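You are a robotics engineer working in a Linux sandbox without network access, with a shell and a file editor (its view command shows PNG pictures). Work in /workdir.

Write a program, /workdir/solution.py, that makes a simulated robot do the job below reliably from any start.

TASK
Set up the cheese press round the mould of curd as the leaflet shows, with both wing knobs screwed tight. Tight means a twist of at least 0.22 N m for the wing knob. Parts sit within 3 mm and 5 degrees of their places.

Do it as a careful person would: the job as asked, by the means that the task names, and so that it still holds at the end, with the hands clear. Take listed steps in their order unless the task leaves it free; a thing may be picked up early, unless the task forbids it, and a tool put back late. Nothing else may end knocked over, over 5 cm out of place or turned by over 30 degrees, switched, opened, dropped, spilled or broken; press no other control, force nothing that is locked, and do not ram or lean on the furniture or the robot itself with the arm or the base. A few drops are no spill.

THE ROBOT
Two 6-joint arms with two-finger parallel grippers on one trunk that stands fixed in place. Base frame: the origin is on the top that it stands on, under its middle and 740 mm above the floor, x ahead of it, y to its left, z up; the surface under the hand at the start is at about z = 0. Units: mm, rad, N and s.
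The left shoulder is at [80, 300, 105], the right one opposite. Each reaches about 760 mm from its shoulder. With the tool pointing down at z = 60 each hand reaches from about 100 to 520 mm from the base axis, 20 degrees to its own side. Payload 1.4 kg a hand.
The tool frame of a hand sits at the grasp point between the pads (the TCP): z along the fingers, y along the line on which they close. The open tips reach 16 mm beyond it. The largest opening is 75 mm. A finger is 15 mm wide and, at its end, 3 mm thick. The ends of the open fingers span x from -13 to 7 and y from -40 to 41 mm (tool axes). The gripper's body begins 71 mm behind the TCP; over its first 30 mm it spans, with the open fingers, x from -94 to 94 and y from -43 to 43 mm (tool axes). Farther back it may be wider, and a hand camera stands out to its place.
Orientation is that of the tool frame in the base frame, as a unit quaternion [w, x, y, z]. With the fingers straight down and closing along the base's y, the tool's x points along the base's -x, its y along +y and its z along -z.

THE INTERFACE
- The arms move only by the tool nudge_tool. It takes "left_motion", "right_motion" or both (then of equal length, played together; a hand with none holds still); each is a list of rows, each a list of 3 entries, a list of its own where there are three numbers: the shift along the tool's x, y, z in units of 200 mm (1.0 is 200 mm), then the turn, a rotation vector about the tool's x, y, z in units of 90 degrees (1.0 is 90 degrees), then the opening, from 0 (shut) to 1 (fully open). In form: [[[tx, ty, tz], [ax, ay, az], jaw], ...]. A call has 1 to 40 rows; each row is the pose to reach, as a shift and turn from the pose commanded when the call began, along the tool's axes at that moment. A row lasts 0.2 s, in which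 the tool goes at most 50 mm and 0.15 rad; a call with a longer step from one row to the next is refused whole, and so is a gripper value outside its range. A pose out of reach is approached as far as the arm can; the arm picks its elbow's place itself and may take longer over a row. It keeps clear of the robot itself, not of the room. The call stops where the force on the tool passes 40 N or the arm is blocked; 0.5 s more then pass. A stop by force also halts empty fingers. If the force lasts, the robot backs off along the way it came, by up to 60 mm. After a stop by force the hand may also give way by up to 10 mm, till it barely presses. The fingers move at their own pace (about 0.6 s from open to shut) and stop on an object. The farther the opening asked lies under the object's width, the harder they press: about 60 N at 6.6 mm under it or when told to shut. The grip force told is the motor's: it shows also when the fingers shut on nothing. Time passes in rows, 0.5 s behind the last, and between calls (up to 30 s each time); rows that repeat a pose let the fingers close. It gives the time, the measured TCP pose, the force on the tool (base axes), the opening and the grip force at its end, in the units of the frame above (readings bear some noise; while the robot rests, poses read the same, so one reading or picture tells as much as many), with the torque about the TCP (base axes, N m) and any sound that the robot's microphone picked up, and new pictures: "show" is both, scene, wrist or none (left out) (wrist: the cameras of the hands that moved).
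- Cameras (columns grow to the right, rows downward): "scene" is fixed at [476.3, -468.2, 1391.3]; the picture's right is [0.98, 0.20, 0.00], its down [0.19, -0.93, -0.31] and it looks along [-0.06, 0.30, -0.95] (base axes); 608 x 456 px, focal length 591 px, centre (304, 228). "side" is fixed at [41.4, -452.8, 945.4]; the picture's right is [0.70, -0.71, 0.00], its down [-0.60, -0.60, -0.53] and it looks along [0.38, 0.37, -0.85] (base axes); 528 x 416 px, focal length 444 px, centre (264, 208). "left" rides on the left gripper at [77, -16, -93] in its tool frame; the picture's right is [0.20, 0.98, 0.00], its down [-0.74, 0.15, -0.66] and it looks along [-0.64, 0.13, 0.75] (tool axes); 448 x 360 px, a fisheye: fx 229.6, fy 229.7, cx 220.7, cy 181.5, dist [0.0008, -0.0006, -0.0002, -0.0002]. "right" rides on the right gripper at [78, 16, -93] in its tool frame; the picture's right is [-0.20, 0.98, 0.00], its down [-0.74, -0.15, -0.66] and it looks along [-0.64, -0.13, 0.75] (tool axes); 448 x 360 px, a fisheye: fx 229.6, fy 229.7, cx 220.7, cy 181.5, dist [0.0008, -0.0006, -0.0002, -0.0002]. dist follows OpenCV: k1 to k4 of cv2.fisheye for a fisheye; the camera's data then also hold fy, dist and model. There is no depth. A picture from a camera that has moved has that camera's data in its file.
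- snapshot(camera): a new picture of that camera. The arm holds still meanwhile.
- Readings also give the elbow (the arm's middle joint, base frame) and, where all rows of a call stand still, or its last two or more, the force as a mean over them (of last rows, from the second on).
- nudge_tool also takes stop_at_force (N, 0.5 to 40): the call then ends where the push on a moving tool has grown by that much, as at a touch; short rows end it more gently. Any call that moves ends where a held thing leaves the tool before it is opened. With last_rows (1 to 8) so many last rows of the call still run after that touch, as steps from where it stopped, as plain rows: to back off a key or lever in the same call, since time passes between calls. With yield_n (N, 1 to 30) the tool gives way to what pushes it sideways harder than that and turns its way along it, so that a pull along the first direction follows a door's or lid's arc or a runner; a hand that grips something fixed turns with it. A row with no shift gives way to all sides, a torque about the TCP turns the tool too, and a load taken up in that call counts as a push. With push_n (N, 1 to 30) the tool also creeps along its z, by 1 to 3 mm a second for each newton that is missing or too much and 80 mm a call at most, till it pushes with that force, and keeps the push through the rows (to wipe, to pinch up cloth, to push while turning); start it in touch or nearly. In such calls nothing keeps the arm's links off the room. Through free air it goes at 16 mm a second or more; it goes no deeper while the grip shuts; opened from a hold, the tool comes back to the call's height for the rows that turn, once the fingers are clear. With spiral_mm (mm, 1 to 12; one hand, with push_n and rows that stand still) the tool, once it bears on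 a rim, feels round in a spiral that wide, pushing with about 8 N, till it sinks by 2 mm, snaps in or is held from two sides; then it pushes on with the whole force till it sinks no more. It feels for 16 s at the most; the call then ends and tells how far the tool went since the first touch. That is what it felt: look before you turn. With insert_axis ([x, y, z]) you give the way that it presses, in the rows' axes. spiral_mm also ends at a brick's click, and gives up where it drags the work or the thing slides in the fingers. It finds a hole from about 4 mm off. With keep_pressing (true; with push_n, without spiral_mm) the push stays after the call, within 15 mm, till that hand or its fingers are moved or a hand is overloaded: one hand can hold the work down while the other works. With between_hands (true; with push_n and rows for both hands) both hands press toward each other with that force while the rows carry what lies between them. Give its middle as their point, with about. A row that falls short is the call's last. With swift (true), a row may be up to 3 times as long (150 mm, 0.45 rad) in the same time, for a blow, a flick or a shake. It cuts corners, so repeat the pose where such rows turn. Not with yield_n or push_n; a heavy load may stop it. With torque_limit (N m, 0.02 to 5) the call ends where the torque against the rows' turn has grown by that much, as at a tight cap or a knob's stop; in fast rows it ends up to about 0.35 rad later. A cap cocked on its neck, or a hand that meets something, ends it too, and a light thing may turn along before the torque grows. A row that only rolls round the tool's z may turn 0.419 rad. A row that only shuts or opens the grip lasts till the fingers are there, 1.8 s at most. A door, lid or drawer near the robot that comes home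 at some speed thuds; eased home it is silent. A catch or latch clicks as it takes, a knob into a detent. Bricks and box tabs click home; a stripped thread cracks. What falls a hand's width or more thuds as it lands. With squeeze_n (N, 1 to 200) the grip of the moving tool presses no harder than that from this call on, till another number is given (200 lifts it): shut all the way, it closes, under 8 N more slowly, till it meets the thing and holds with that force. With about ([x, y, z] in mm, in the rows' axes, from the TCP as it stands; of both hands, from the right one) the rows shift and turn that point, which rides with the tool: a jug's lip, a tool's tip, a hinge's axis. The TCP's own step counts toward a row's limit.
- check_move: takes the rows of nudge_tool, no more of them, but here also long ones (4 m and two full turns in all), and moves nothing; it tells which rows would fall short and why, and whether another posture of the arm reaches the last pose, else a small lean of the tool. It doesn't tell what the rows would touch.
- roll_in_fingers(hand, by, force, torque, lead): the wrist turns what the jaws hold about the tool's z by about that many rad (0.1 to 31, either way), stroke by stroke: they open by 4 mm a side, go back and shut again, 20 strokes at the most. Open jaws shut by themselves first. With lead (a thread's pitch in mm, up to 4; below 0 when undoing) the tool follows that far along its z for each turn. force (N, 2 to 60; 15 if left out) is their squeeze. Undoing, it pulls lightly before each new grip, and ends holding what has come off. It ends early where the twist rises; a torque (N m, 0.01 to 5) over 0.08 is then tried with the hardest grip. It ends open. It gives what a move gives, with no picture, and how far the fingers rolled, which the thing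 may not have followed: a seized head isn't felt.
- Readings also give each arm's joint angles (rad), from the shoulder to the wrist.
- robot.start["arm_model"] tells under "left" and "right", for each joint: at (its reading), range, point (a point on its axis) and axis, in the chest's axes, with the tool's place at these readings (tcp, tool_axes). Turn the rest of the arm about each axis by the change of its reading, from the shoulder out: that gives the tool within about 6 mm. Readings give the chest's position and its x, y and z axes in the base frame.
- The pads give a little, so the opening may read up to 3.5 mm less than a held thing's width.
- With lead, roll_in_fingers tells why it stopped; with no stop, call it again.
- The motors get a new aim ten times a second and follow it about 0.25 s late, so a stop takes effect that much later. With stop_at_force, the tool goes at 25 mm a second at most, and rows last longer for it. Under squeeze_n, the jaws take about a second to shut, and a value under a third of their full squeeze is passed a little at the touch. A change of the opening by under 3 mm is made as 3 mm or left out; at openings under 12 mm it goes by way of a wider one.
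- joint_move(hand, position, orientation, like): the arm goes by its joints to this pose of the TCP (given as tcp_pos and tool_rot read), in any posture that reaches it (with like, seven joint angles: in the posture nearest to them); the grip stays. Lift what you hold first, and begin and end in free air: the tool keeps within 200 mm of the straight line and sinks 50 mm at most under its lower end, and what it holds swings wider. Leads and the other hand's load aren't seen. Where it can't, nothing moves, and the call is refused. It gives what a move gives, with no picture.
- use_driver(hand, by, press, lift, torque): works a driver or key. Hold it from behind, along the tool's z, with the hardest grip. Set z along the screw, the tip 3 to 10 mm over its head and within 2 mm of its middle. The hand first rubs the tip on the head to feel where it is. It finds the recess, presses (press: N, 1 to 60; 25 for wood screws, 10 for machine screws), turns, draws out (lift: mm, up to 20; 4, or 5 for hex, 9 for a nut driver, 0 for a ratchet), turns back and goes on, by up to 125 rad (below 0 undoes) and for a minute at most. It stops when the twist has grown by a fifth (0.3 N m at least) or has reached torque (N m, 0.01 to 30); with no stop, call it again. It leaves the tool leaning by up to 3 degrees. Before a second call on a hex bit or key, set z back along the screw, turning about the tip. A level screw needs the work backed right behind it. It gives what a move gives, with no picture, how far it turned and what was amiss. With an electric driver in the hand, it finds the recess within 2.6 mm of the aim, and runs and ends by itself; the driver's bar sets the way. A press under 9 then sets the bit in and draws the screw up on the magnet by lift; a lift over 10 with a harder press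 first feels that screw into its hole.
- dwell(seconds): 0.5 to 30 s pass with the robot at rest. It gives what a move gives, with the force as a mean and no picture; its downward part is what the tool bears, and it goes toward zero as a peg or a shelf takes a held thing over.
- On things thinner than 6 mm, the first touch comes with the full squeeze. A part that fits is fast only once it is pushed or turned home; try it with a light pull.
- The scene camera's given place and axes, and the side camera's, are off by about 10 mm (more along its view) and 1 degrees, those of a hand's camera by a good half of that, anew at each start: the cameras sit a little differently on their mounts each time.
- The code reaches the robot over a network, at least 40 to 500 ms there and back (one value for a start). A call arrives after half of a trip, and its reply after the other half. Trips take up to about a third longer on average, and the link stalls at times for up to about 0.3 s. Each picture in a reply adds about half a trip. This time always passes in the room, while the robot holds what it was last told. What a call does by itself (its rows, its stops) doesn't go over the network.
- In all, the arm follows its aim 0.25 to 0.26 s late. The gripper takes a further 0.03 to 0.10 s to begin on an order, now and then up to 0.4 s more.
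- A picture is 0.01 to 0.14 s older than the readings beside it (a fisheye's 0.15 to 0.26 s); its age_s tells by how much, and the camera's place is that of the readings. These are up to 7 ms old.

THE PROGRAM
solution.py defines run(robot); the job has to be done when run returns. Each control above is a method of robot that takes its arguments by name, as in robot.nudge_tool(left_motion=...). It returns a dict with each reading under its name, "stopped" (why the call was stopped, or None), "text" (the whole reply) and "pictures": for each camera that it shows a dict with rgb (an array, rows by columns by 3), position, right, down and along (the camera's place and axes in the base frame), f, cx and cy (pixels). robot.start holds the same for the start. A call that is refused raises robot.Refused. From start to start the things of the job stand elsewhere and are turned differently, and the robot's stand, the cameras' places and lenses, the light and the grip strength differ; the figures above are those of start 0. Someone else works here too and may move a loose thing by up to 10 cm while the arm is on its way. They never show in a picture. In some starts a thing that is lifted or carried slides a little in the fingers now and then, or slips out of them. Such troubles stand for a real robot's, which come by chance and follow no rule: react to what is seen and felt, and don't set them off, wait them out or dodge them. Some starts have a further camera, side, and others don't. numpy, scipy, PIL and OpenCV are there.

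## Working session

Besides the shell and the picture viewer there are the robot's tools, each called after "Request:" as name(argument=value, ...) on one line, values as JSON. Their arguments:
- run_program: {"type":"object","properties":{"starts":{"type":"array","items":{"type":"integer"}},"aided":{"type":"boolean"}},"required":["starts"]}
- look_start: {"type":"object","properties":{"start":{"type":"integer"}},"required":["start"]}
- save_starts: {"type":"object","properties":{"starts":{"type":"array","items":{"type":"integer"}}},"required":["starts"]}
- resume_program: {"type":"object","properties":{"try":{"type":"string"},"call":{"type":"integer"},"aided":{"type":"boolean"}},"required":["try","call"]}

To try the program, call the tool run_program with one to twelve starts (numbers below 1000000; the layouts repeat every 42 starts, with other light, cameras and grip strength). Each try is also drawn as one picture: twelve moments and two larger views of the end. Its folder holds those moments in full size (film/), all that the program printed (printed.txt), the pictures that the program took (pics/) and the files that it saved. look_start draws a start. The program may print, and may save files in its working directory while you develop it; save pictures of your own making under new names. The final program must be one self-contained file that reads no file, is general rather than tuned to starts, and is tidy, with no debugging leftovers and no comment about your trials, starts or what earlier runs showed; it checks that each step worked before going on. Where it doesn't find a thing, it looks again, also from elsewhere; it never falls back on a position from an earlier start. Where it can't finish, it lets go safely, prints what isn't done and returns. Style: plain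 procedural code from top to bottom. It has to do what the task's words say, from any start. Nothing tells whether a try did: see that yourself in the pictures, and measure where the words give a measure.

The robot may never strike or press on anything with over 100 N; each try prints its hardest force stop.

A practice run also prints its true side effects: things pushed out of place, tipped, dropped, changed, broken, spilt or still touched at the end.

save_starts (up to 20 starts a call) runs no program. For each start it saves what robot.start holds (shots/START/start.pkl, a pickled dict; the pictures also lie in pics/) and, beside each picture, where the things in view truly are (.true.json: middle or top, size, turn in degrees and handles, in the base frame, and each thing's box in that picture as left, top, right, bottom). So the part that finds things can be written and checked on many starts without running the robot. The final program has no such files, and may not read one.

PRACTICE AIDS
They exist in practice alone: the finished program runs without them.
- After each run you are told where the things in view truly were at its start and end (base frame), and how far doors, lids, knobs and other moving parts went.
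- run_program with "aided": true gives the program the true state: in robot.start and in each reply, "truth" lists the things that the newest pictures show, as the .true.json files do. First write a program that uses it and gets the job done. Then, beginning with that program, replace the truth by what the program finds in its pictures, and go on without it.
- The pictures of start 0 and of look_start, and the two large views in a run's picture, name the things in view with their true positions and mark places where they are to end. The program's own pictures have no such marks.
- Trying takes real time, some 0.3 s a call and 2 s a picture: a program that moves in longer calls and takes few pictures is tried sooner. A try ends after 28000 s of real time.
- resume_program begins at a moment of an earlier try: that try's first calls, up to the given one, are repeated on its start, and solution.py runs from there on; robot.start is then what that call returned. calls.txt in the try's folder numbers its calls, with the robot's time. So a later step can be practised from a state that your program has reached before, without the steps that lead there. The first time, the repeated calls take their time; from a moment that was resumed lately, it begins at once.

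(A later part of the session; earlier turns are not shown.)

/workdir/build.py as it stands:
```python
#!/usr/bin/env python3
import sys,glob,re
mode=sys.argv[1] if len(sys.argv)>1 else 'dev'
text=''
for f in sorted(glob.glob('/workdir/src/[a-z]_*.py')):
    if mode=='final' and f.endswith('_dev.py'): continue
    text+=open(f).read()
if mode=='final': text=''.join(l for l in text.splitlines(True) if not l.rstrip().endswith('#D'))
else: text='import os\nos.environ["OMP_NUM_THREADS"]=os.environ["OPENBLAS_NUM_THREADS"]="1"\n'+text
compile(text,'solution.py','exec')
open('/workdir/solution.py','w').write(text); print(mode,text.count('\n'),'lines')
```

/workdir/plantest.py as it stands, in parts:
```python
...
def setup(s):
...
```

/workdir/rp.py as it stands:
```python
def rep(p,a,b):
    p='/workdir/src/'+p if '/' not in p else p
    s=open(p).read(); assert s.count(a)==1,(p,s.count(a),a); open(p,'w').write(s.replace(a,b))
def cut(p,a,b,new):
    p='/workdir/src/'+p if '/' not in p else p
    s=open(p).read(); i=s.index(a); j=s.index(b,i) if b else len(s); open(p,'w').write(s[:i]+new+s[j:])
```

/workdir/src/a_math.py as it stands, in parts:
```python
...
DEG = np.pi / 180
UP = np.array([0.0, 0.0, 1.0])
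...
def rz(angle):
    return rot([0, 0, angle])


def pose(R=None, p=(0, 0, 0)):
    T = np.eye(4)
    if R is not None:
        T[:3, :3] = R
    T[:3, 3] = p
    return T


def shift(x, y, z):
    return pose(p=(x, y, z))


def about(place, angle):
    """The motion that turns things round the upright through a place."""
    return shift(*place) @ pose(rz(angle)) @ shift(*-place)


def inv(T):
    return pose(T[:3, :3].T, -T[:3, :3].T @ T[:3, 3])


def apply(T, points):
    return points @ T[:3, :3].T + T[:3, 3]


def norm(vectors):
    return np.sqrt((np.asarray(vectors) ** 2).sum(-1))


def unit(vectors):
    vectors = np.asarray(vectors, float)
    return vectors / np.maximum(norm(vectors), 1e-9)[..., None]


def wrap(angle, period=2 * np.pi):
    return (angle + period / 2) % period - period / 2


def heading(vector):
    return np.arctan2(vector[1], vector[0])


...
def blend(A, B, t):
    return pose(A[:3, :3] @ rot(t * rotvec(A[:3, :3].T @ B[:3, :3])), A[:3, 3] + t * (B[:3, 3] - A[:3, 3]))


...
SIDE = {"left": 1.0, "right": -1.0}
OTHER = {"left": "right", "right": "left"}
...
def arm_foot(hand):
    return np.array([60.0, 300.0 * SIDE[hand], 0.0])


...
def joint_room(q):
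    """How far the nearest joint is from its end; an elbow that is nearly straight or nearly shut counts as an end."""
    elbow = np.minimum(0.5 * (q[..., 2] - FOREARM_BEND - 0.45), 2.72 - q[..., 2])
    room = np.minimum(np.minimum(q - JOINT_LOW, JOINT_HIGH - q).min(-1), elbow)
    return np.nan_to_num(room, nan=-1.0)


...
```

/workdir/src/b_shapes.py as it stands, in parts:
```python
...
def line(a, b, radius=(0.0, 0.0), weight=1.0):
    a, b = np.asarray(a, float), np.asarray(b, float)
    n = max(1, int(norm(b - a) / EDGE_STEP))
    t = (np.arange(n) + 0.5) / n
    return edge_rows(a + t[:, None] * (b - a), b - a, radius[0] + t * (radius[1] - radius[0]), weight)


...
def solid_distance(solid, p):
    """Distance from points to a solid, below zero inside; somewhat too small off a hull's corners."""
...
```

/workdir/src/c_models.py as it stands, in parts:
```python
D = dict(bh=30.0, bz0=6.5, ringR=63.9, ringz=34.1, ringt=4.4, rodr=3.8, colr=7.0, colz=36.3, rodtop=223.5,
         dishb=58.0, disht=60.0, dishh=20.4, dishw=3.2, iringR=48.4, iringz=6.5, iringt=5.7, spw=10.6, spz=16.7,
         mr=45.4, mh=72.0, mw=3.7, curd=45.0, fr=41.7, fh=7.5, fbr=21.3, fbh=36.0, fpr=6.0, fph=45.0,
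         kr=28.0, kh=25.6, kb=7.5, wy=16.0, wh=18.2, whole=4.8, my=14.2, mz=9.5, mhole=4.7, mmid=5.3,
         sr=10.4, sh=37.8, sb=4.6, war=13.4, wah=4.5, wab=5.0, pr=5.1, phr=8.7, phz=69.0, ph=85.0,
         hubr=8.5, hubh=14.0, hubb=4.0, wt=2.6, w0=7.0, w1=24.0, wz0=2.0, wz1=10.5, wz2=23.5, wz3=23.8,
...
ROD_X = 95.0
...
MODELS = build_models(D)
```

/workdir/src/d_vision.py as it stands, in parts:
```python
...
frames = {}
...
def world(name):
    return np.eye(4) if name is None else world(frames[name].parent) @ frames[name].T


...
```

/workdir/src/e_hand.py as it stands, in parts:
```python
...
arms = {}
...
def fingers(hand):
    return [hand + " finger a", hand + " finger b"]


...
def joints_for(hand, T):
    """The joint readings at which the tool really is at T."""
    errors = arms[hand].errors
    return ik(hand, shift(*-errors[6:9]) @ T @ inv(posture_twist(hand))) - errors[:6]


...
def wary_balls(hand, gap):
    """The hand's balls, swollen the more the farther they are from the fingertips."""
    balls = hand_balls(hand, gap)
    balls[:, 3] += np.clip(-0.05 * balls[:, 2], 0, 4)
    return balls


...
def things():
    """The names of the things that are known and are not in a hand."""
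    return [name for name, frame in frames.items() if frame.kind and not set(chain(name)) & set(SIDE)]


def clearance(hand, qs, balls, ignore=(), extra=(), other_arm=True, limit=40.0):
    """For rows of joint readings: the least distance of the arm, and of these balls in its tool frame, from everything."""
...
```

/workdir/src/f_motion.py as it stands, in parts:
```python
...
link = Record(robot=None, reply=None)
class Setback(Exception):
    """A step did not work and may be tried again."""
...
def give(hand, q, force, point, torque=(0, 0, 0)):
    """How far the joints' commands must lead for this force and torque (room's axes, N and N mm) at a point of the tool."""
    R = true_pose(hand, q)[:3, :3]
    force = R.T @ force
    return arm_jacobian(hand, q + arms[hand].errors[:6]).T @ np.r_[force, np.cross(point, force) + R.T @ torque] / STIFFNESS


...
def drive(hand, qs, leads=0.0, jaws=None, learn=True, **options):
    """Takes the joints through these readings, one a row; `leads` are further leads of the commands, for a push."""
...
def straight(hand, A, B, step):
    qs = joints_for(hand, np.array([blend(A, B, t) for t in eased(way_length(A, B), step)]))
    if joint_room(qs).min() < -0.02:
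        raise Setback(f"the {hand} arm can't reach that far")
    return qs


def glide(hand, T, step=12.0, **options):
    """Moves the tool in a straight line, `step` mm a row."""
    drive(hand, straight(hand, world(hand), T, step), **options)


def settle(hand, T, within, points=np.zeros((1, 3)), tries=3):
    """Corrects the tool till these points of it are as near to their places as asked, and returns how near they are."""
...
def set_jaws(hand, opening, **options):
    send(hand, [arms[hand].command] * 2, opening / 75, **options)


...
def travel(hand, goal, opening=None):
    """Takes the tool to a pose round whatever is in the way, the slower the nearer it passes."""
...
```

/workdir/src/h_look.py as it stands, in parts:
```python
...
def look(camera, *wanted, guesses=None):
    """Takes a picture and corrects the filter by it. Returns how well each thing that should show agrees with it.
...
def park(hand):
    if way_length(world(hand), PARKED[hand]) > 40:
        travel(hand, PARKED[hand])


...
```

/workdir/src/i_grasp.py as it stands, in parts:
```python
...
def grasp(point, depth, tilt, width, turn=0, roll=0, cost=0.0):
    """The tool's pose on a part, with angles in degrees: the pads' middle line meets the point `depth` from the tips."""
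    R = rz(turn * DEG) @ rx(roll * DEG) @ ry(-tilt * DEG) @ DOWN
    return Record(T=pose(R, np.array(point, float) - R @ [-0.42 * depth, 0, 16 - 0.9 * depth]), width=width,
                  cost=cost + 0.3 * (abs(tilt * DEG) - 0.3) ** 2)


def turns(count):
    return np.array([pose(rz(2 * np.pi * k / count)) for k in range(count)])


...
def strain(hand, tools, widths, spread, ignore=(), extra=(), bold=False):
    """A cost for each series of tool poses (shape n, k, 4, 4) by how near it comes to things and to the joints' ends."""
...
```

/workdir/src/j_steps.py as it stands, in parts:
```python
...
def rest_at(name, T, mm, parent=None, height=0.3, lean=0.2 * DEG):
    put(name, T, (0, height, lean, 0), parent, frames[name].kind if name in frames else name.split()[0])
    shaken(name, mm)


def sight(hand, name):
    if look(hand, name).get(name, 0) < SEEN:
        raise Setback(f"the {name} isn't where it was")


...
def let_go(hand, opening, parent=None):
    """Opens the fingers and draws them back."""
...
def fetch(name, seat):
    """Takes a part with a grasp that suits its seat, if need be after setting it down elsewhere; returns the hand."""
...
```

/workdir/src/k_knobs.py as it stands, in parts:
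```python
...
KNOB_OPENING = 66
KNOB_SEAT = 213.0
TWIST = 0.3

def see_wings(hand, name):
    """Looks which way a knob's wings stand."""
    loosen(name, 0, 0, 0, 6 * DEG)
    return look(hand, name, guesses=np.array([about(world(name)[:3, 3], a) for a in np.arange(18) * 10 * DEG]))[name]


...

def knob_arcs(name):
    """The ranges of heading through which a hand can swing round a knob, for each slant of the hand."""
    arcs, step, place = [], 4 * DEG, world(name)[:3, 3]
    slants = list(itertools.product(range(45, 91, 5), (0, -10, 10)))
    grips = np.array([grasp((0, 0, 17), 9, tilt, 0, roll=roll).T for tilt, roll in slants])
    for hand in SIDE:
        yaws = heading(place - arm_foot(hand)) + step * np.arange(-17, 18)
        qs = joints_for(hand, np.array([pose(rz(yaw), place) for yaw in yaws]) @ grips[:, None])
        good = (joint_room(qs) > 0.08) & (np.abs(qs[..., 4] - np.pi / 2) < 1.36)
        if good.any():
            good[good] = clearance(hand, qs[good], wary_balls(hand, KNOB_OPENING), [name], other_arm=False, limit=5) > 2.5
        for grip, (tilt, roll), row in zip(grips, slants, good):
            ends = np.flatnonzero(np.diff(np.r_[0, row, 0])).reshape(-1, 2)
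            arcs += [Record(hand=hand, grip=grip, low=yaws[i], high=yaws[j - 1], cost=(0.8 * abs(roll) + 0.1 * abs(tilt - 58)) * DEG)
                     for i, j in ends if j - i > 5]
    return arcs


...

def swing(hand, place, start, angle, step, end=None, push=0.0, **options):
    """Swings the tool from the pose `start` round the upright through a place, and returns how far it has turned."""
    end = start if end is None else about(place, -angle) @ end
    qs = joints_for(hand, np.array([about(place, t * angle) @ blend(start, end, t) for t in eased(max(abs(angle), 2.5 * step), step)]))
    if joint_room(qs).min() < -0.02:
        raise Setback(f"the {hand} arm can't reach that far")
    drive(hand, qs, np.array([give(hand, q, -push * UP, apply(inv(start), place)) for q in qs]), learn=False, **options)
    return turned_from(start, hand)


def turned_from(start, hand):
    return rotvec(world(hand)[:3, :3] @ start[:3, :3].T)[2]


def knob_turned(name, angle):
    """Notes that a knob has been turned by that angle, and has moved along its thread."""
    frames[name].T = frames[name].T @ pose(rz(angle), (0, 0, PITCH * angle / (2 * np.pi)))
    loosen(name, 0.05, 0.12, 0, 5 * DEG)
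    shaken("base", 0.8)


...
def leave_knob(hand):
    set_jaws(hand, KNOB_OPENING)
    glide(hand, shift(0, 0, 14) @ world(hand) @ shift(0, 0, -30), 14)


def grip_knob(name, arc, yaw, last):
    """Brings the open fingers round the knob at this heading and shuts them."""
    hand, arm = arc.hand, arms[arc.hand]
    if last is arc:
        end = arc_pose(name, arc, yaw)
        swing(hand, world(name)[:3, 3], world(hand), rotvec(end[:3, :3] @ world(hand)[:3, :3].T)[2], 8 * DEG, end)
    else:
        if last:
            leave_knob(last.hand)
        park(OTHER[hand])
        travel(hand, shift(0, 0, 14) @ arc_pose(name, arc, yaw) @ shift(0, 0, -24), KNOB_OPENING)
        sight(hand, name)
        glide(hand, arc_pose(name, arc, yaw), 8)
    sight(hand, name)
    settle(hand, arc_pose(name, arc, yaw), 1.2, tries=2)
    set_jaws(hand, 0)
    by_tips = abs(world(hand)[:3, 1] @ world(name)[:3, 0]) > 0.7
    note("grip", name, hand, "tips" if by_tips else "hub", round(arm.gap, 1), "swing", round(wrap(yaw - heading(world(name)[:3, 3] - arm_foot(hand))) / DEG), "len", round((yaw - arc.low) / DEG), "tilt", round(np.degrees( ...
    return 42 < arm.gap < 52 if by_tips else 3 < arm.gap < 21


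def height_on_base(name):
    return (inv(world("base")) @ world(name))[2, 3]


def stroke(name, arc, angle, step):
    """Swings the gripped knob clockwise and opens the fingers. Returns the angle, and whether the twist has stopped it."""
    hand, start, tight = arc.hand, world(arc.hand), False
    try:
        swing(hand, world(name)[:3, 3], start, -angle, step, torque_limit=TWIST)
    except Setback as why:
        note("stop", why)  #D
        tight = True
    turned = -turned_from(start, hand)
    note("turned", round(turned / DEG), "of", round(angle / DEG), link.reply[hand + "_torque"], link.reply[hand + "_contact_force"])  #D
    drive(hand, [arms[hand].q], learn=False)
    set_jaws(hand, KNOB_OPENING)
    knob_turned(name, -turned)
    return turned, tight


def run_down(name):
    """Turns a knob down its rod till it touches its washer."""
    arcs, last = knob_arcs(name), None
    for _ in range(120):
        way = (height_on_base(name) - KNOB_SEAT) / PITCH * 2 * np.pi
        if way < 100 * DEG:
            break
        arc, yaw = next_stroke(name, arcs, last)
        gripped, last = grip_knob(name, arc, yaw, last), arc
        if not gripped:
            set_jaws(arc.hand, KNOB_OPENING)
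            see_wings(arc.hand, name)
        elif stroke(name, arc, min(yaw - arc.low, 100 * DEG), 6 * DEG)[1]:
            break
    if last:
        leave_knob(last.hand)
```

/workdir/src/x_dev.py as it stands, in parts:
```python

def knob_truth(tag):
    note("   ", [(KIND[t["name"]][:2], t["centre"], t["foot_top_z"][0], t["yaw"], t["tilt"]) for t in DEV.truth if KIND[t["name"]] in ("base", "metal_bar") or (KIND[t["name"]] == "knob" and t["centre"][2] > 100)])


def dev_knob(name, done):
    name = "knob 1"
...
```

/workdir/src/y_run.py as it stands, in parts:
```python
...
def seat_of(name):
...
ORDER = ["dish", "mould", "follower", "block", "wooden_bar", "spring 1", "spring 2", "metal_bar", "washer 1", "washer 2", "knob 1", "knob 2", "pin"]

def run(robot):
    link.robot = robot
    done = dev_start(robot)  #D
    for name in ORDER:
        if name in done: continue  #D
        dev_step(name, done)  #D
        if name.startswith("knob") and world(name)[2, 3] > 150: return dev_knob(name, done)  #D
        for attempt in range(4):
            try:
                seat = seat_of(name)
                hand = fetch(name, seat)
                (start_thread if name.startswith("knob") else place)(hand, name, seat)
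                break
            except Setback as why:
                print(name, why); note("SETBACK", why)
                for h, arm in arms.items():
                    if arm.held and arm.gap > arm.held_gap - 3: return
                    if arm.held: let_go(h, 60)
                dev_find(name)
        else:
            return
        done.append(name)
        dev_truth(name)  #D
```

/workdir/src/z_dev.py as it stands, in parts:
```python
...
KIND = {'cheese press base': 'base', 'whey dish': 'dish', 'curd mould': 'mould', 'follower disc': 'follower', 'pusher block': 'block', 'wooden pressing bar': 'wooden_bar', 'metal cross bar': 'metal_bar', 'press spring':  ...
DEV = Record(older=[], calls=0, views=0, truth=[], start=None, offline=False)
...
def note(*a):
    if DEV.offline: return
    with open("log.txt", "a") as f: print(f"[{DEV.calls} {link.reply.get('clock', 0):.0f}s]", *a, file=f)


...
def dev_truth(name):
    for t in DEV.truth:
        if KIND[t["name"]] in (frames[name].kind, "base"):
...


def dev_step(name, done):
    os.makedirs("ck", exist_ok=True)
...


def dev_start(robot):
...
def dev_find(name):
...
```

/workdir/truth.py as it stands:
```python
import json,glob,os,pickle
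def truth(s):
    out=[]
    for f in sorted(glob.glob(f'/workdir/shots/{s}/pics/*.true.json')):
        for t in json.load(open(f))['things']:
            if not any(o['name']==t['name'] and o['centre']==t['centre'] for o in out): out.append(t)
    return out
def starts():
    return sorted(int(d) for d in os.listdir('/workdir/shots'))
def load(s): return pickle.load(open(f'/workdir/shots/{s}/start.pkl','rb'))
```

```bash
cd /workdir
python3 - <<'EOF'
from rp import *
cut('k_knobs.py','def knob_arcs','def swing','''def knob_arcs(place, ignore, extra=(), coarse=1):
    """The ranges of heading through which a hand can swing round a knob at that place, for each slant of the hand."""
    arcs, step = [], 4 * DEG
    slants = list(itertools.product(range(45, 91, 5), (0, -10, 10)))[::coarse]
    grips = np.array([grasp((0, 0, 17), 9, tilt, 0, roll=roll).T for tilt, roll in slants])
    for hand in SIDE:
        yaws = heading(place - arm_foot(hand)) + step * np.arange(-17, 18)
        qs = joints_for(hand, np.array([pose(rz(yaw), place) for yaw in yaws]) @ grips[:, None])
        good = (joint_room(qs) > 0.08) & (np.abs(qs[..., 4] - np.pi / 2) < 1.36)
        if good.any():
            good[good] = clearance(hand, qs[good], wary_balls(hand, KNOB_OPENING), ignore, extra, False, 5) > 2.5
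        for grip, (tilt, roll), row in zip(grips, slants, good):
            ends = np.flatnonzero(np.diff(np.r_[0, row, 0])).reshape(-1, 2)
            arcs += [Record(hand=hand, grip=grip, low=yaws[i], high=yaws[j - 1], cost=(0.8 * abs(roll) + 0.1 * abs(tilt - 58)) * DEG)
                     for i, j in ends if j - i > 5]
    return arcs


def best_stroke(wings, arcs, last=None):
    """The longest stroke for wings at this heading: its length, its arc and the heading at which it begins. The wings
    may stand a little askew to the hand."""
    best, stroke = -np.inf, (0.0, None, None)
    for arc, askew in itertools.product(arcs, np.array([0, 5, -5, 10, -10, 15]) * DEG):
        yaw = arc.high - (arc.high - wings + askew) % (np.pi / 2)
        change = 0 if last is None or last is arc else 22 * DEG if arc.hand == last.hand else 50 * DEG
        length = min(yaw - arc.low, 95 * DEG)
        score = length - arc.cost - change - 1.2 * abs(askew)
        if length > 7 * DEG and score > best:
            best, stroke = score, (length, arc, yaw)
    return stroke


''')
cut('k_knobs.py','def height_on_base',None,'''def stroke(name, arc, angle, step):
    """Swings the gripped knob clockwise and opens the fingers. Returns the angle, and whether the twist has stopped it."""
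    hand, start, stopped = arc.hand, world(arc.hand), False
    try:
        swing(hand, world(name)[:3, 3], start, -angle, step, torque_limit=TWIST)
    except Setback as why:
        note("stop", why, link.reply["text"][:300])  #D
        stopped = True
    turned = -turned_from(start, hand)
    note("turned", round(turned / DEG), "of", round(angle / DEG), link.reply[hand + "_torque"], link.reply[hand + "_contact_force"])  #D
    drive(hand, [arms[hand].q], learn=False)
    set_jaws(hand, KNOB_OPENING)
    knob_turned(name, -turned)
    return turned, stopped


def screw_down(name, lowest=-np.inf):
    """Turns a knob down its rod till it is tight, or as low as that. Returns the angle that it was turned by."""
    arcs, last, total = knob_arcs(world(name)[:3, 3], [name]), None, 0.0
    for _ in range(150):
        height = (inv(world("base")) @ world(name))[2, 3]
        if height < lowest:
            break
        length, arc, yaw = best_stroke(heading(world(name)[:3, 0]), arcs, last)
        if arc is None:
            raise Setback(f"no hand gets at the wings of the {name}")
        gripped, last = grip_knob(name, arc, yaw, last), arc
        if not gripped:
            set_jaws(arc.hand, KNOB_OPENING)
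            see_wings(arc.hand, name)
            continue
        turned, stopped = stroke(name, arc, length, (6 if height > KNOB_SEAT + 1.5 or lowest > 0 else 2.5) * DEG)
        total += turned
        if stopped:
            break
    if last:
        leave_knob(last.hand)
    return total


# ---------------------------------------------------------------- drawing the base within reach
# Where a knob would stand too far off to be turned, the base is drawn nearer and turned a little, by its rods.

ROD_GRASPS = np.array([grasp((0, 0, z), 9, tilt, 8).T for z in (75, 95, 115) for tilt in (68, 74, 82, 90)])


def rod_feet(base):
    return apply(base, np.array([[-ROD_X, 0, 0], [ROD_X, 0, 0]]))


def shortest_stroke(base):
    """The shortest stroke that a knob would get, whichever way its wings stood, with the base at that pose."""
    lengths = []
    for x in (-ROD_X, ROD_X):
        press = [("base", base), ("metal_bar", base @ shift(0, 0, 198)), ("wooden_bar", base @ shift(0, 0, 141))]
        press += [("knob", base @ shift(-x, 0, KNOB_SEAT + 3) @ turn) for turn in turns(4)[:2]]
        arcs = knob_arcs(apply(base, np.array([x, 0, KNOB_SEAT + 3])), set(things()) - {"leaflet"}, press, 2)
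        lengths += [best_stroke(wings, arcs)[0] for wings in np.arange(0, 90, 5) * DEG]
    return min(lengths)


def dragged(base, rod, place):
    """The pose of the base after one rod has been dragged to a place and the other has trailed after it."""
    along = unit(place - rod_feet(base)[1 - rod]) * (2 * rod - 1)
    return pose(rz(heading(along)), place - along * ROD_X * (2 * rod - 1))


def room_round(bases):
    """The least distance of the base's plate, at these poses, from the things on the top."""
    rim = MODELS["base"].edges[::4, :3]
    rim = np.vstack([apply(base, rim[rim[:, 2] < 32]) for base in bases])
    return min(solid_distance(solid, apply(inv(world(name)), rim)).min() for name in set(things()) - {"base"} for solid in MODELS[frames[name].kind].solids)


def handier_base():
    """A pose near to the base's own from which both knobs can be turned, or None if it stands well as it is."""
    base = world("base")
    best, goal, near = shortest_stroke(base) / DEG + 6, None, norm(rod_feet(base)).argmin()
    if best > 28:
        return None
    for way, bearing, turn in [(0, 0, -22), (0, 0, 22), *itertools.product((24, 39), range(110, 251, 28), (-22, -11, 0, 11, 22))]:
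        T = shift(*rz(bearing * DEG)[:, 0] * way) @ base @ pose(rz(turn * DEG))
        between = dragged(base, near, rod_feet(T)[near])
        room = room_round([blend(base, between, 0.5), between, T]) - min(0, room_round([base]) - 12)
        bonus = 0.4 * min(room - 25, 0) + 0.1 * (way - 39) * (bearing > 0) - 0.05 * abs(turn)
        if room > 6 and 40 + bonus > best:
            best, goal = max((best, goal), (min(shortest_stroke(T) / DEG, 40) + bonus, T), key=lambda item: item[0])
    return goal


def drag_rod(rod, place):
    """Grips a rod low down and drags it to a place."""
    foot, end = rod_feet(world("base"))[rod], dragged(world("base"), rod, place)
    tools = (shift(*foot) @ turns(36)[:, None] @ ROD_GRASPS).reshape(-1, 1, 4, 4) @ [shift(0, 0, -back) for back in (0, 25, 55)]
    widths = np.full(len(tools), 14.0)
    costs = np.array([strain(hand, tools, widths, 0) + strain(hand, shift(*place - foot) @ tools, widths, 0, ["base"], [("base", end)])
                      + tools[:, 0, 2, 3] / 40 for hand in SIDE])
    if not np.isfinite(costs.min()):
        raise Setback("no hand gets at the rod")
    side, choice = divmod(costs.argmin(), len(tools))
    hand, grip = list(SIDE)[side], inv(world("base")) @ tools[choice, 0]
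    note("drag", hand, round(costs.min(), 1), place - foot, "z", round(grip[2, 3]), "tilt", round(np.degrees(np.arccos(-grip[2, 2]))))  #D
    park(OTHER[hand])
    travel(hand, world("base") @ grip @ shift(0, 0, -55), 45)
    for back in (22, 0):
        sight(hand, "base")
        glide(hand, world("base") @ grip @ shift(0, 0, -back), 10, jaws=32 / 75)
    settle(hand, world("base") @ grip, 1.5, tries=2)
    set_jaws(hand, 0)
    start, foot = world(hand), rod_feet(world("base"))[rod]
    goal, way = shift(*place - foot) @ start, unit(place - foot)
    note("  gap", arms[hand].gap)  #D
    for pull in (3.0, 4.5, 6.0, 7.5, 9.0) if 3 < arms[hand].gap < 10 else ():
        qs = straight(hand, world(hand), goal, 5)
        drive(hand, qs, np.array([give(hand, q, min(pull, 1.5 * k + pull - 1.5) * way, np.zeros(3)) for k, q in enumerate(qs)]), learn=False)
        note("  pull", pull, (world(hand) - goal)[:3, 3], link.reply[hand + "_contact_force"])  #D
        if (goal - world(hand))[:3, 3] @ way < 3:
            break
    foot = (apply(world(hand) @ inv(start), foot + UP * grip[2, 3])) * [1, 1, 0]
    rest_at("base", dragged(world("base"), rod, foot), 4)
    let_go(hand, 45)
    look(hand, "base", guesses=np.array([about(foot, a) for a in np.array([0, -4, 4, -8, 8, -12, 12, -17, 17]) * DEG]))
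    sight(hand, "base")
    dev_truth("base")  #D


def draw_base_near():
    goal = handier_base()
    if goal is None:
        return
    note("goal", goal[:3, 3], round(heading(goal[:3, 0]) / DEG)); dev_truth("base")  #D
    near = norm(rod_feet(goal)).argmin()
    for rod in (near, 1 - near, near):
        if norm(rod_feet(goal) - rod_feet(world("base")))[rod] > 7:
            drag_rod(rod, rod_feet(goal)[rod])
''')
open('src/x_dev.py','w').write('''

def knob_truth(tag):
    note("   ", [(KIND[t["name"]][:2], *map(int, t["centre"][:2]), int(t["foot_top_z"][0]), int(t["yaw"]), t["tilt"]) for t in DEV.truth if KIND[t["name"]] in ("base",) or (KIND[t["name"]] == "knob" and t["centre"][2] > 100)])
''')
EOF
cat > t14.py <<'EOF'
from plantest import *
for s in map(int,sys.argv[1:]):
    setup(s); t0=time.process_time(); B=world('base'); a=shortest_stroke(B)/DEG; g=handier_base()
    if g is None: print(s,f'{a:.0f} stays {time.process_time()-t0:.0f}s',flush=True); continue
    near=norm(rod_feet(B)).argmin(); out=[]
    print(s,f'{a:.0f} -> {shortest_stroke(g)/DEG:.0f}',(g-B)[:2,3].round(),round(wrap(heading(g[:3,0])-heading(B[:3,0]))/DEG),'room',round(room_round([B])),round(room_round([g])),f'{time.process_time()-t0:.0f}s',end=' ')
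    for rod in (near,1-near):
        place=rod_feet(g)[rod]; foot, end = rod_feet(world("base"))[rod], dragged(world("base"), rod, place)
        tools = (shift(*foot) @ turns(36)[:, None] @ ROD_GRASPS).reshape(-1, 1, 4, 4) @ [shift(0, 0, -back) for back in (0, 25, 55)]
        widths = np.full(len(tools), 14.0)
        costs = np.array([strain(hand, tools, widths, 0) + strain(hand, shift(*place - foot) @ tools, widths, 0, ["base"], [("base", end)]) + tools[:, 0, 2, 3] / 40 for hand in SIDE])
        side, choice = divmod(costs.argmin(), len(tools)); print('lr'[side],round(costs.min(),1),round(tools[choice,0,2,3]),end=' | '); rest_at('base',end,1)
    print(flush=True)
EOF
export OMP_NUM_THREADS=1; (timeout 560 python3 t14.py 0 2 3 4 6 8 12 13 16 17 1 5 7 9 10 11 14 15 19 21 60 > v/a.txt 2>&1 &  timeout 560 python3 t14.py 27 28 30 33 34 35 36 37 38 40 22 23 24 25 26 29 32 39 41 > v/b.txt 2>&1; wait); cat v/a.txt v/b.txt
```

```text
0 0 -> 22 [-38.  -9.] -22 room 41 15 1s r 3.1 74 | l 4.2 114 | 
2 11 -> 30 [-13. -37.] 22 room 76 50 2s l 3.0 74 | l 2.9 74 | 
3 9 -> 33 [-29. -26.] 22 room 53 33 2s l 2.9 74 | l 3.3 94 | 
4 0 -> 19 [-38.  -9.] -22 room 45 39 1s r 3.6 94 | l 4.0 114 | 
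6 0 -> 11 [-29. -26.] 11 room 32 28 1s r 3.0 74 | l 3.4 94 | 
8 0 -> 24 [-23.  -6.] -22 room 40 19 2s r 3.5 94 | r 3.3 74 | 
12 0 -> 27 [-23.  -6.] -22 room 36 14 1s r 3.4 74 | l 3.8 94 | 
13 0 -> 20 [-23.  -6.] 22 room 45 27 2s l 3.2 74 | l 3.0 74 | 
16 0 -> 12 [-38.  -9.] 22 room 44 33 1s r 3.0 74 | l 3.7 114 | 
17 12 -> 31 [ -8. -23.] -22 room 41 30 1s r 2.9 74 | r 3.5 74 | 
1 57 stays 0s
5 68 stays 0s
7 58 stays 0s
9 69 stays 0s
10 60 stays 0s
11 72 stays 0s
14 57 stays 0s
15 63 stays 0s
19 52 stays 0s
21 52 stays 0s
60 58 stays 0s
27 0 -> 19 [-38.  -9.] 22 room 49 27 2s r 2.9 74 | l 3.0 74 | 
28 0 stays 0s
30 9 -> 23 [0. 0.] -22 room 33 17 1s r 3.3 74 | r 2.9 74 | 
33 0 -> 13 [-38.   9.] 22 room 58 26 2s l 3.0 74 | r 3.9 114 | 
34 0 stays 1s
35 0 -> 38 [-38.  -9.] -22 room 60 19 2s r 3.1 74 | l 3.8 114 | 
36 15 -> 41 [-29. -26.] 22 room 22 21 1s l 3.3 74 | l 3.1 74 | 
37 9 -> 40 [-13. -37.] 22 room 37 23 1s l 3.0 74 | l 2.9 74 | 
38 0 -> 10 [-38.   9.] 22 room 25 37 1s r 2.9 74 | l 3.5 74 | 
40 8 -> 27 [-13. -37.] 22 room 20 13 1s l 3.5 94 | l 3.0 74 | 
22 63 stays 0s
23 61 stays 0s
24 58 stays 0s
25 60 stays 0s
26 59 stays 0s
29 55 stays 0s
32 62 stays 0s
39 61 stays 0s
41 61 stays 0s
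```

```bash
cd /workdir && cat >> src/x_dev.py <<'EOF'


def dev_knob(name, done):
    name = "knob 1"; last = None
    arcs = knob_arcs(world(name)[:3, 3], [name])
    for tilt, askew in [(60, 20), (60, 30), (60, 40), (75, 20), (75, 30), (75, 40), (60, -30), (75, -30), (60, -45), (75, -45), (60, 25), (75, 25), (60, 35), (75, 35)]:
        arc = max([a for a in arcs if abs(np.degrees(np.arccos(-a.grip[2, 2])) - tilt) < 1 and abs(a.grip[2, 1]) < 0.01], key=lambda a: a.high - a.low)
        for _ in range(3):
            wings = heading(world(name)[:3, 0])
            yaw = arc.high - (arc.high - (wings - np.pi / 2) + askew * DEG) % np.pi
            if yaw - arc.low > 15 * DEG: break
            length, a2, y2 = best_stroke(wings, [arc])
            grip_knob(name, arc, y2, last); last = arc
            stroke(name, arc, min(length, 70 * DEG), 6 * DEG)
        else:
            continue
        note("TEST", tilt, askew, round((arc.high - arc.low) / DEG))
        grip_knob(name, arc, yaw, last); last = arc
        set_jaws(arc.hand, 0); g = arms[arc.hand].gap
        swing(arc.hand, world(name)[:3, 3], world(arc.hand), -15 * DEG, 5 * DEG)
        note("  gaps", round(g, 1), round(arms[arc.hand].gap, 1))
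        drive(arc.hand, [arms[arc.hand].q], learn=False); set_jaws(arc.hand, KNOB_OPENING)
        see_wings(arc.hand, name); knob_truth(name); note("  mine", round(heading(world(name)[:3, 0]) / DEG))
EOF
./build.py dev
```

```text
dev 2083 lines
```

Request:
resume_program(try="027_start4", call=687, aided=true)

```text
start 4: the program crashed; ended at 1222 s after 54 calls; force stops 0; side effects: cp knob is still touched; picture: runs/037_start4/film.png
truly, at the start (base frame, mm): cheese press base middle [549.0, 174.0, 112.0], turned 176.0 degrees; whey dish middle [269.0, 391.0, 11.0], turned -16.0 degrees; curd mould middle [108.0, -139.0, 36.0], turned 45.0 degrees; follower disc middle [377.0, -104.0, 23.0], turned 28.0 degrees; pusher block middle [441.0, 33.0, 13.0], turned 0.0 degrees; wooden pressing bar middle [248.0, 87.0, 24.0], turned -83.0 degrees; gauge pin middle [456.0, 354.0, 53.0], turned -90.0 degrees; press spring middle [395.0, 363.0, 29.0], turned -23.0 degrees; press spring middle [520.0, 436.0, 19.0], turned 107.0 degrees; metal cross bar middle [313.0, 94.0, 19.0], turned -83.0 degrees; nylon washer middle [399.0, 503.0, 23.0], turned -90.0 degrees; nylon washer middle [399.0, 453.0, 23.0], turned -90.0 degrees; wing knob middle [127.0, 30.0, 10.0], turned 57.0 degrees; wing knob middle [403.0, -303.0, 10.0], turned 147.0 degrees; leaflet middle [638.0, -222.0, 133.0], turned -84.0 degrees; peg board middle [427.0, 429.0, 18.0], turned -90.0 degrees
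truly, at the end (base frame, mm): cheese press base middle [546.0, 171.0, 112.0], turned 174.0 degrees; whey dish middle [545.0, 163.0, 41.0], turned -7.0 degrees; curd mould middle [545.0, 171.0, 70.0], turned 97.0 degrees; follower disc middle [545.0, 171.0, 101.0], turned -7.0 degrees; pusher block middle [546.0, 171.0, 128.0], turned 38.0 degrees; wooden pressing bar middle [546.0, 171.0, 150.0], turned -6.0 degrees; gauge pin middle [456.0, 354.0, 53.0], turned -90.0 degrees; press spring middle [452.0, 181.0, 179.0], turned -47.0 degrees; press spring middle [641.0, 160.0, 179.0], turned 83.0 degrees; metal cross bar middle [547.0, 171.0, 203.0], turned -6.0 degrees; nylon washer middle [452.0, 181.0, 210.0], turned -120.0 degrees; nylon washer middle [640.0, 160.0, 210.0], turned -148.0 degrees; wing knob middle [451.0, 181.0, 225.0], turned -24.0 degrees; wing knob middle [640.0, 160.0, 229.0], turned 4.0 degrees; bar rest middle [280.0, 90.0, 7.0], turned -83.0 degrees; peg board middle [428.0, 429.0, 18.0], turned -90.0 degrees
resumed /workdir/runs/027_start4/ck/687.pkl 0.009619231735156187
Traceback (most recent call last):
  File "solution.py", line 1932, in run
    if name.startswith("knob") and world(name)[2, 3] > 150: return dev_knob(name, done)  #D
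                                                                   ~~~~~~~~^^^^^^^^^^^^
  File "solution.py", line 1891, in dev_knob
    swing(arc.hand, world(name)[:3, 3], world(arc.hand), -15 * DEG, 5 * DEG)
    ~~~~~^^^^^^^^^^^^^^^^^^^^^^^^^^^^^^^^^^^^^^^^^^^^^^^^^^^^^^^^^^^^^^^^^^^
  File "solution.py", line 1667, in swing
    drive(hand, qs, np.array([give(hand, q, -push * UP, apply(inv(start), place)) for q in qs]), learn=False, **options)
    ~~~~~^^^^^^^^^^^^^^^^^^^^^^^^^^^^^^^^^^^^^^^^^^^^^^^^^^^^^^^^^^^^^^^^^^^^^^^^^^^^^^^^^^^^^^^^^^^^^^^^^^^^^^^^^^^^^^^
  File "solution.py", line 889, in drive
    send(hand, np.array(commands) + leads, arm.jaw if jaws is None else jaws, **options)
    ~~~~^^^^^^^^^^^^^^^^^^^^^^^^^^^^^^^^^^^^^^^^^^^^^^^^^^^^^^^^^^^^^^^^^^^^^^^^^^^^^^^^
  File "solution.py", line 876, in send
    raise Setback(link.reply["stopped"])
<run_path>.Setback: stopped in row 4 (left hand): the held thing left the tool; the commanded pose is now the measured one
```

```bash
cd /workdir && W=200 ./lg 037_start4
```

```text
[687 ===== knob 2 checkpoint 687
[689 look 185 left 9 {'knob 1': 0.46, 'washer 1': 0.39, 'knob 2': 0.17}
[691 look 186 left 9 {'knob 1': 0.47}
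[693 grip knob 1 left hub 17.8 swing 43 len 106 tilt 60 roll 0 askew 0 z 215.35
[693 [('ba', 546, 171, 0, 174, 0), ('kn', 452, 182, 213, 29, 0), ('kn', 640, 160, 217, 4, 0)]
[694 turned 69 of 70 [-0.01, 0.11, 0.07] [-2.2, -0.5, 0.4]
[696 TEST 60 20 128
[698 look 187 left 9 {'knob 1': 0.63}
[700 grip knob 1 left tips 46.5 swing 43 len 107 tilt 60 roll 0 askew 26 z 215.19
[700 [('ba', 546, 171, 0, 174, 0), ('kn', 452, 182, 213, -40, 0), ('kn', 640, 160, 217, 4, 0)]
[702 gaps 46.5 46.2
[705 look 188 left 9 {'knob 1': 0.65}
[705 [('ba', 546, 171, 0, 174, 0), ('kn', 452, 182, 213, -55, 0), ('kn', 640, 160, 217, 4, 0)]
[705 mine 130
[705 TEST 60 30 128
[707 look 189 left 9 {'knob 1': 0.59}
[708 grip knob 1 left tips 45.9 swing 27 len 90 tilt 60 roll 0 askew 29 z 215.17
[708 [('ba', 546, 171, 0, 174, 0), ('kn', 452, 182, 213, -55, 0), ('kn', 640, 160, 217, 4, 0)]
[710 gaps 45.9 45.9
[713 look 190 left 9 {'knob 2': 0.31, 'knob 1': 0.59}
[713 [('ba', 546, 171, 0, 174, 0), ('kn', 452, 182, 213, -70, 0), ('kn', 640, 160, 217, 4, 0)]
[713 mine 113
[713 TEST 60 40 128
[715 look 191 left 8 {'knob 1': 0.6}
[718 grip knob 1 left tips 17.5 swing 0 len 64 tilt 60 roll 0 askew 39 z 215.16
[718 [('ba', 546, 171, 0, 174, 0), ('kn', 452, 182, 213, -70, 0), ('kn', 640, 160, 217, 4, 0)]
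[720 gaps 17.5 17.5
[723 look 192 left 9 {'metal_bar': 0.39, 'knob 1': 0.48}
[723 [('ba', 546, 171, 0, 174, 0), ('kn', 452, 181, 213, -44, 0), ('kn', 640, 160, 217, 4, 0)]
[723 mine 134
[723 TEST 75 20 128
[727 look 193 left 9 {'knob 1': 0.62, 'knob 2': 0.24, 'washer 2': 0.36}
[729 look 194 left 9 {'knob 1': 0.56, 'knob 2': 0.26}
[731 grip knob 1 left tips 46.5 swing 41 len 105 tilt 75 roll 0 askew 21 z 215.14
[731 [('ba', 546, 171, 0, 174, 0), ('kn', 452, 181, 213, -44, 0), ('kn', 640, 160, 217, 4, 0)]
[733 gaps 46.5 46.5
[736 look 195 left 8 {'washer 1': 0.36, 'knob 2': 0.2, 'knob 1': 0.66}
[736 [('ba', 546, 171, 0, 174, 0), ('kn', 451, 181, 213, -59, 0), ('kn', 640, 160, 217, 4, 0)]
[736 mine 123
[736 TEST 75 30 128
[738 look 196 left 7 {'knob 1': 0.65, 'knob 2': 0.21}
[739 grip knob 1 left tips 43.6 swing 20 len 84 tilt 75 roll 0 askew 30 z 215.09
[739 [('ba', 546, 171, 0, 174, 0), ('kn', 451, 181, 213, -59, 0), ('kn', 640, 160, 217, 4, 0)]
```

```bash
cd /workdir
python3 - <<'EOF'
from rp import *
cut('k_knobs.py','def best_stroke','def swing','''def best_stroke(wings, arcs, last=None):
    """The longest stroke for wings at this heading: its length, its arc and the heading at which it begins. The tips hold
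    when they stand somewhat askew to the hand, and fingers that shut on the hub turn the wings in line."""
    best, stroke = -np.inf, (0.0, None, None)
    for arc, (offset, least, most, gain) in itertools.product(arcs, ((0, -8, 42, 0.5), (90, -22, 22, -0.8))):
        middle = (arc.low + arc.high) / 2 + 15 * DEG
        ideal = middle + wrap(wings + offset * DEG - middle, np.pi)
        yaw = np.clip(ideal, arc.low + 12 * DEG, arc.high)
        change = 0 if last is None or last is arc else 22 * DEG if arc.hand == last.hand else 50 * DEG
        length = min(yaw - arc.low, 100 * DEG)
        score = length - arc.cost - change + min(gain * (ideal - yaw), ideal - yaw)
        if least * DEG <= ideal - yaw <= most * DEG and score > best:
            best, stroke = score, (length, arc, yaw)
    return stroke


''')
rep('k_knobs.py','''    by_tips = abs(world(hand)[:3, 1] @ world(name)[:3, 0]) > 0.7
''','''    by_tips = arm.gap > 30
''')
rep('k_knobs.py','''    return 42 < arm.gap < 52 if by_tips else 3 < arm.gap < 21
''','''    if not by_tips:
        knob_turned(name, wrap(yaw - heading(world(name)[:3, 0]), np.pi))
    return 42 < arm.gap < 52 if by_tips else 3 < arm.gap < 24
''')
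cut('k_knobs.py','def stroke(name','# ------','''def stroke(name, arc, angle, step):
    """Swings the gripped knob clockwise and opens the fingers. Returns the angle, and whether the twist has stopped it."""
    hand, start, stopped = arc.hand, world(arc.hand), False
    try:
        swing(hand, world(name)[:3, 3], start, -angle, step, torque_limit=TWIST)
    except Setback as why:
        note("stop", why, link.reply["text"][:300])  #D
        stopped = link.reply[hand + "_torque"][2] > TWIST
    turned = -turned_from(start, hand)
    note("turned", round(turned / DEG), "of", round(angle / DEG), link.reply[hand + "_torque"], link.reply[hand + "_contact_force"])  #D
    drive(hand, [arms[hand].q], learn=False)
    set_jaws(hand, KNOB_OPENING)
    knob_turned(name, -turned)
    return turned, stopped


def screw_down(name, till_tight):
    """Turns a knob down its rod till it touches its washer, or on till it is tight. Returns the angle turned."""
    arcs, last, total = knob_arcs(world(name)[:3, 3], [name]), None, 0.0
    for _ in range(150):
        gap = world(name)[2, 3] - world(name.replace("knob", "washer"))[2, 3] - D["wah"]
        note("gap", round(gap, 2), "total", round(total / DEG))  #D
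        if not till_tight and (gap < 0.6 or total > 6.2 * 2 * np.pi):
            break
        length, arc, yaw = best_stroke(heading(world(name)[:3, 0]), arcs, last)
        if arc is None:
            raise Setback(f"no hand gets at the wings of the {name}")
        gripped, last = grip_knob(name, arc, yaw, last), arc
        if not gripped:
            set_jaws(arc.hand, KNOB_OPENING)
            see_wings(arc.hand, name)
            continue
        turned, stopped = stroke(name, arc, length, (2.5 if till_tight and gap < 1.5 else 6) * DEG)
        total += turned
        if stopped:
            break
    if last:
        leave_knob(last.hand)
    return total


''')
cut('y_run.py','def run(robot)',None,'''def run(robot):
    link.robot = robot
    done = dev_start(robot)  #D
    if not done: draw_base_near(); done.append("base")  #D
    for name in ORDER:
        if name == "pin" and "tight" not in done:  #D
            for k in ("knob 2", "knob 1", "knob 2"):  #D
                dev_step("tighten " + k, done); screw_down(k, True)  #D
            done.append("tight")  #D
        if name in done: continue  #D
        dev_step(name, done)  #D
        for attempt in range(4):
            try:
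                if name.startswith("knob") and world(name)[2, 3] > 150: break
                seat = seat_of(name)
                hand = fetch(name, seat)
                (start_thread if name.startswith("knob") else place)(hand, name, seat)
                break
            except Setback as why:
                print(name, why); note("SETBACK", why)
                for h, arm in arms.items():
                    if arm.held and arm.gap > arm.held_gap - 3: return
                    if arm.held: let_go(h, 60)
                dev_find(name)
        else:
            return
        dev_truth(name)  #D
        if name.startswith("knob"):
            dev_step(name, done)  #D
            screw_down(name, False)
        done.append(name)
    for hand in SIDE:
        park(hand)
''')
cut('x_dev.py','\n\ndef dev_knob',None,'')
rep('k_knobs.py','KNOB_SEAT = 213.0\n','KNOB_SEAT = 213.0\n')
EOF
./build.py dev; export OMP_NUM_THREADS=1; (timeout 560 python3 t14.py 0 2 3 4 6 8 12 13 16 17  > v/a.txt 2>&1 &  timeout 560 python3 t14.py 27 28 30 33 34 35 36 37 38 40  > v/b.txt 2>&1; wait); cat v/a.txt v/b.txt
```

```text
dev 2075 lines
0 12 -> 27 [-38.  -9.] -22 room 41 15 2s r 3.1 74 | l 4.2 114 | 
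2 24 stays 0s
3 20 -> 40 [-29. -26.] 22 room 53 33 2s l 2.9 74 | l 3.3 94 | 
4 12 -> 29 [-38.  -9.] -22 room 45 39 2s r 3.6 94 | l 4.0 114 | 
6 12 -> 37 [-23.  -6.] 22 room 32 26 2s r 3.0 74 | l 3.7 114 | 
8 14 -> 36 [0. 0.] 22 room 40 28 1s r 3.4 94 | l 3.7 114 | 
12 12 -> 33 [-18. -16.] -22 room 36 12 2s r 3.4 74 | l 3.8 94 | 
13 17 -> 45 [-23.  -6.] 22 room 45 27 1s l 3.2 74 | l 3.0 74 | 
16 12 -> 37 [-38.  -9.] 22 room 44 33 2s r 3.0 74 | l 3.7 114 | 
17 12 -> 39 [-29. -26.] -22 room 41 18 2s r 2.9 74 | r 3.7 94 | 
27 16 -> 45 [-29.  26.] 22 room 49 25 1s r 2.8 74 | l 3.7 114 | 
28 12 -> 27 [0. 0.] 22 room 26 8 1s r 3.3 74 | l 3.5 94 | 
30 12 -> 32 [0. 0.] -22 room 33 17 2s r 3.3 74 | r 2.9 74 | 
33 12 -> 38 [-38.   9.] 22 room 58 26 2s l 3.0 74 | r 3.9 114 | 
34 0 -> 12 [-38.  -9.] 0 room 26 33 1s r 3.0 74 | l 3.9 114 | 
35 12 -> 40 [-38.   9.] -22 room 60 27 2s r 3.1 74 | l 3.2 74 | 
36 40 stays 0s
37 24 stays 0s
38 12 -> 23 [-29. -26.] 22 room 25 26 1s r 3.0 74 | l 3.5 74 | 
40 23 stays 0s
```

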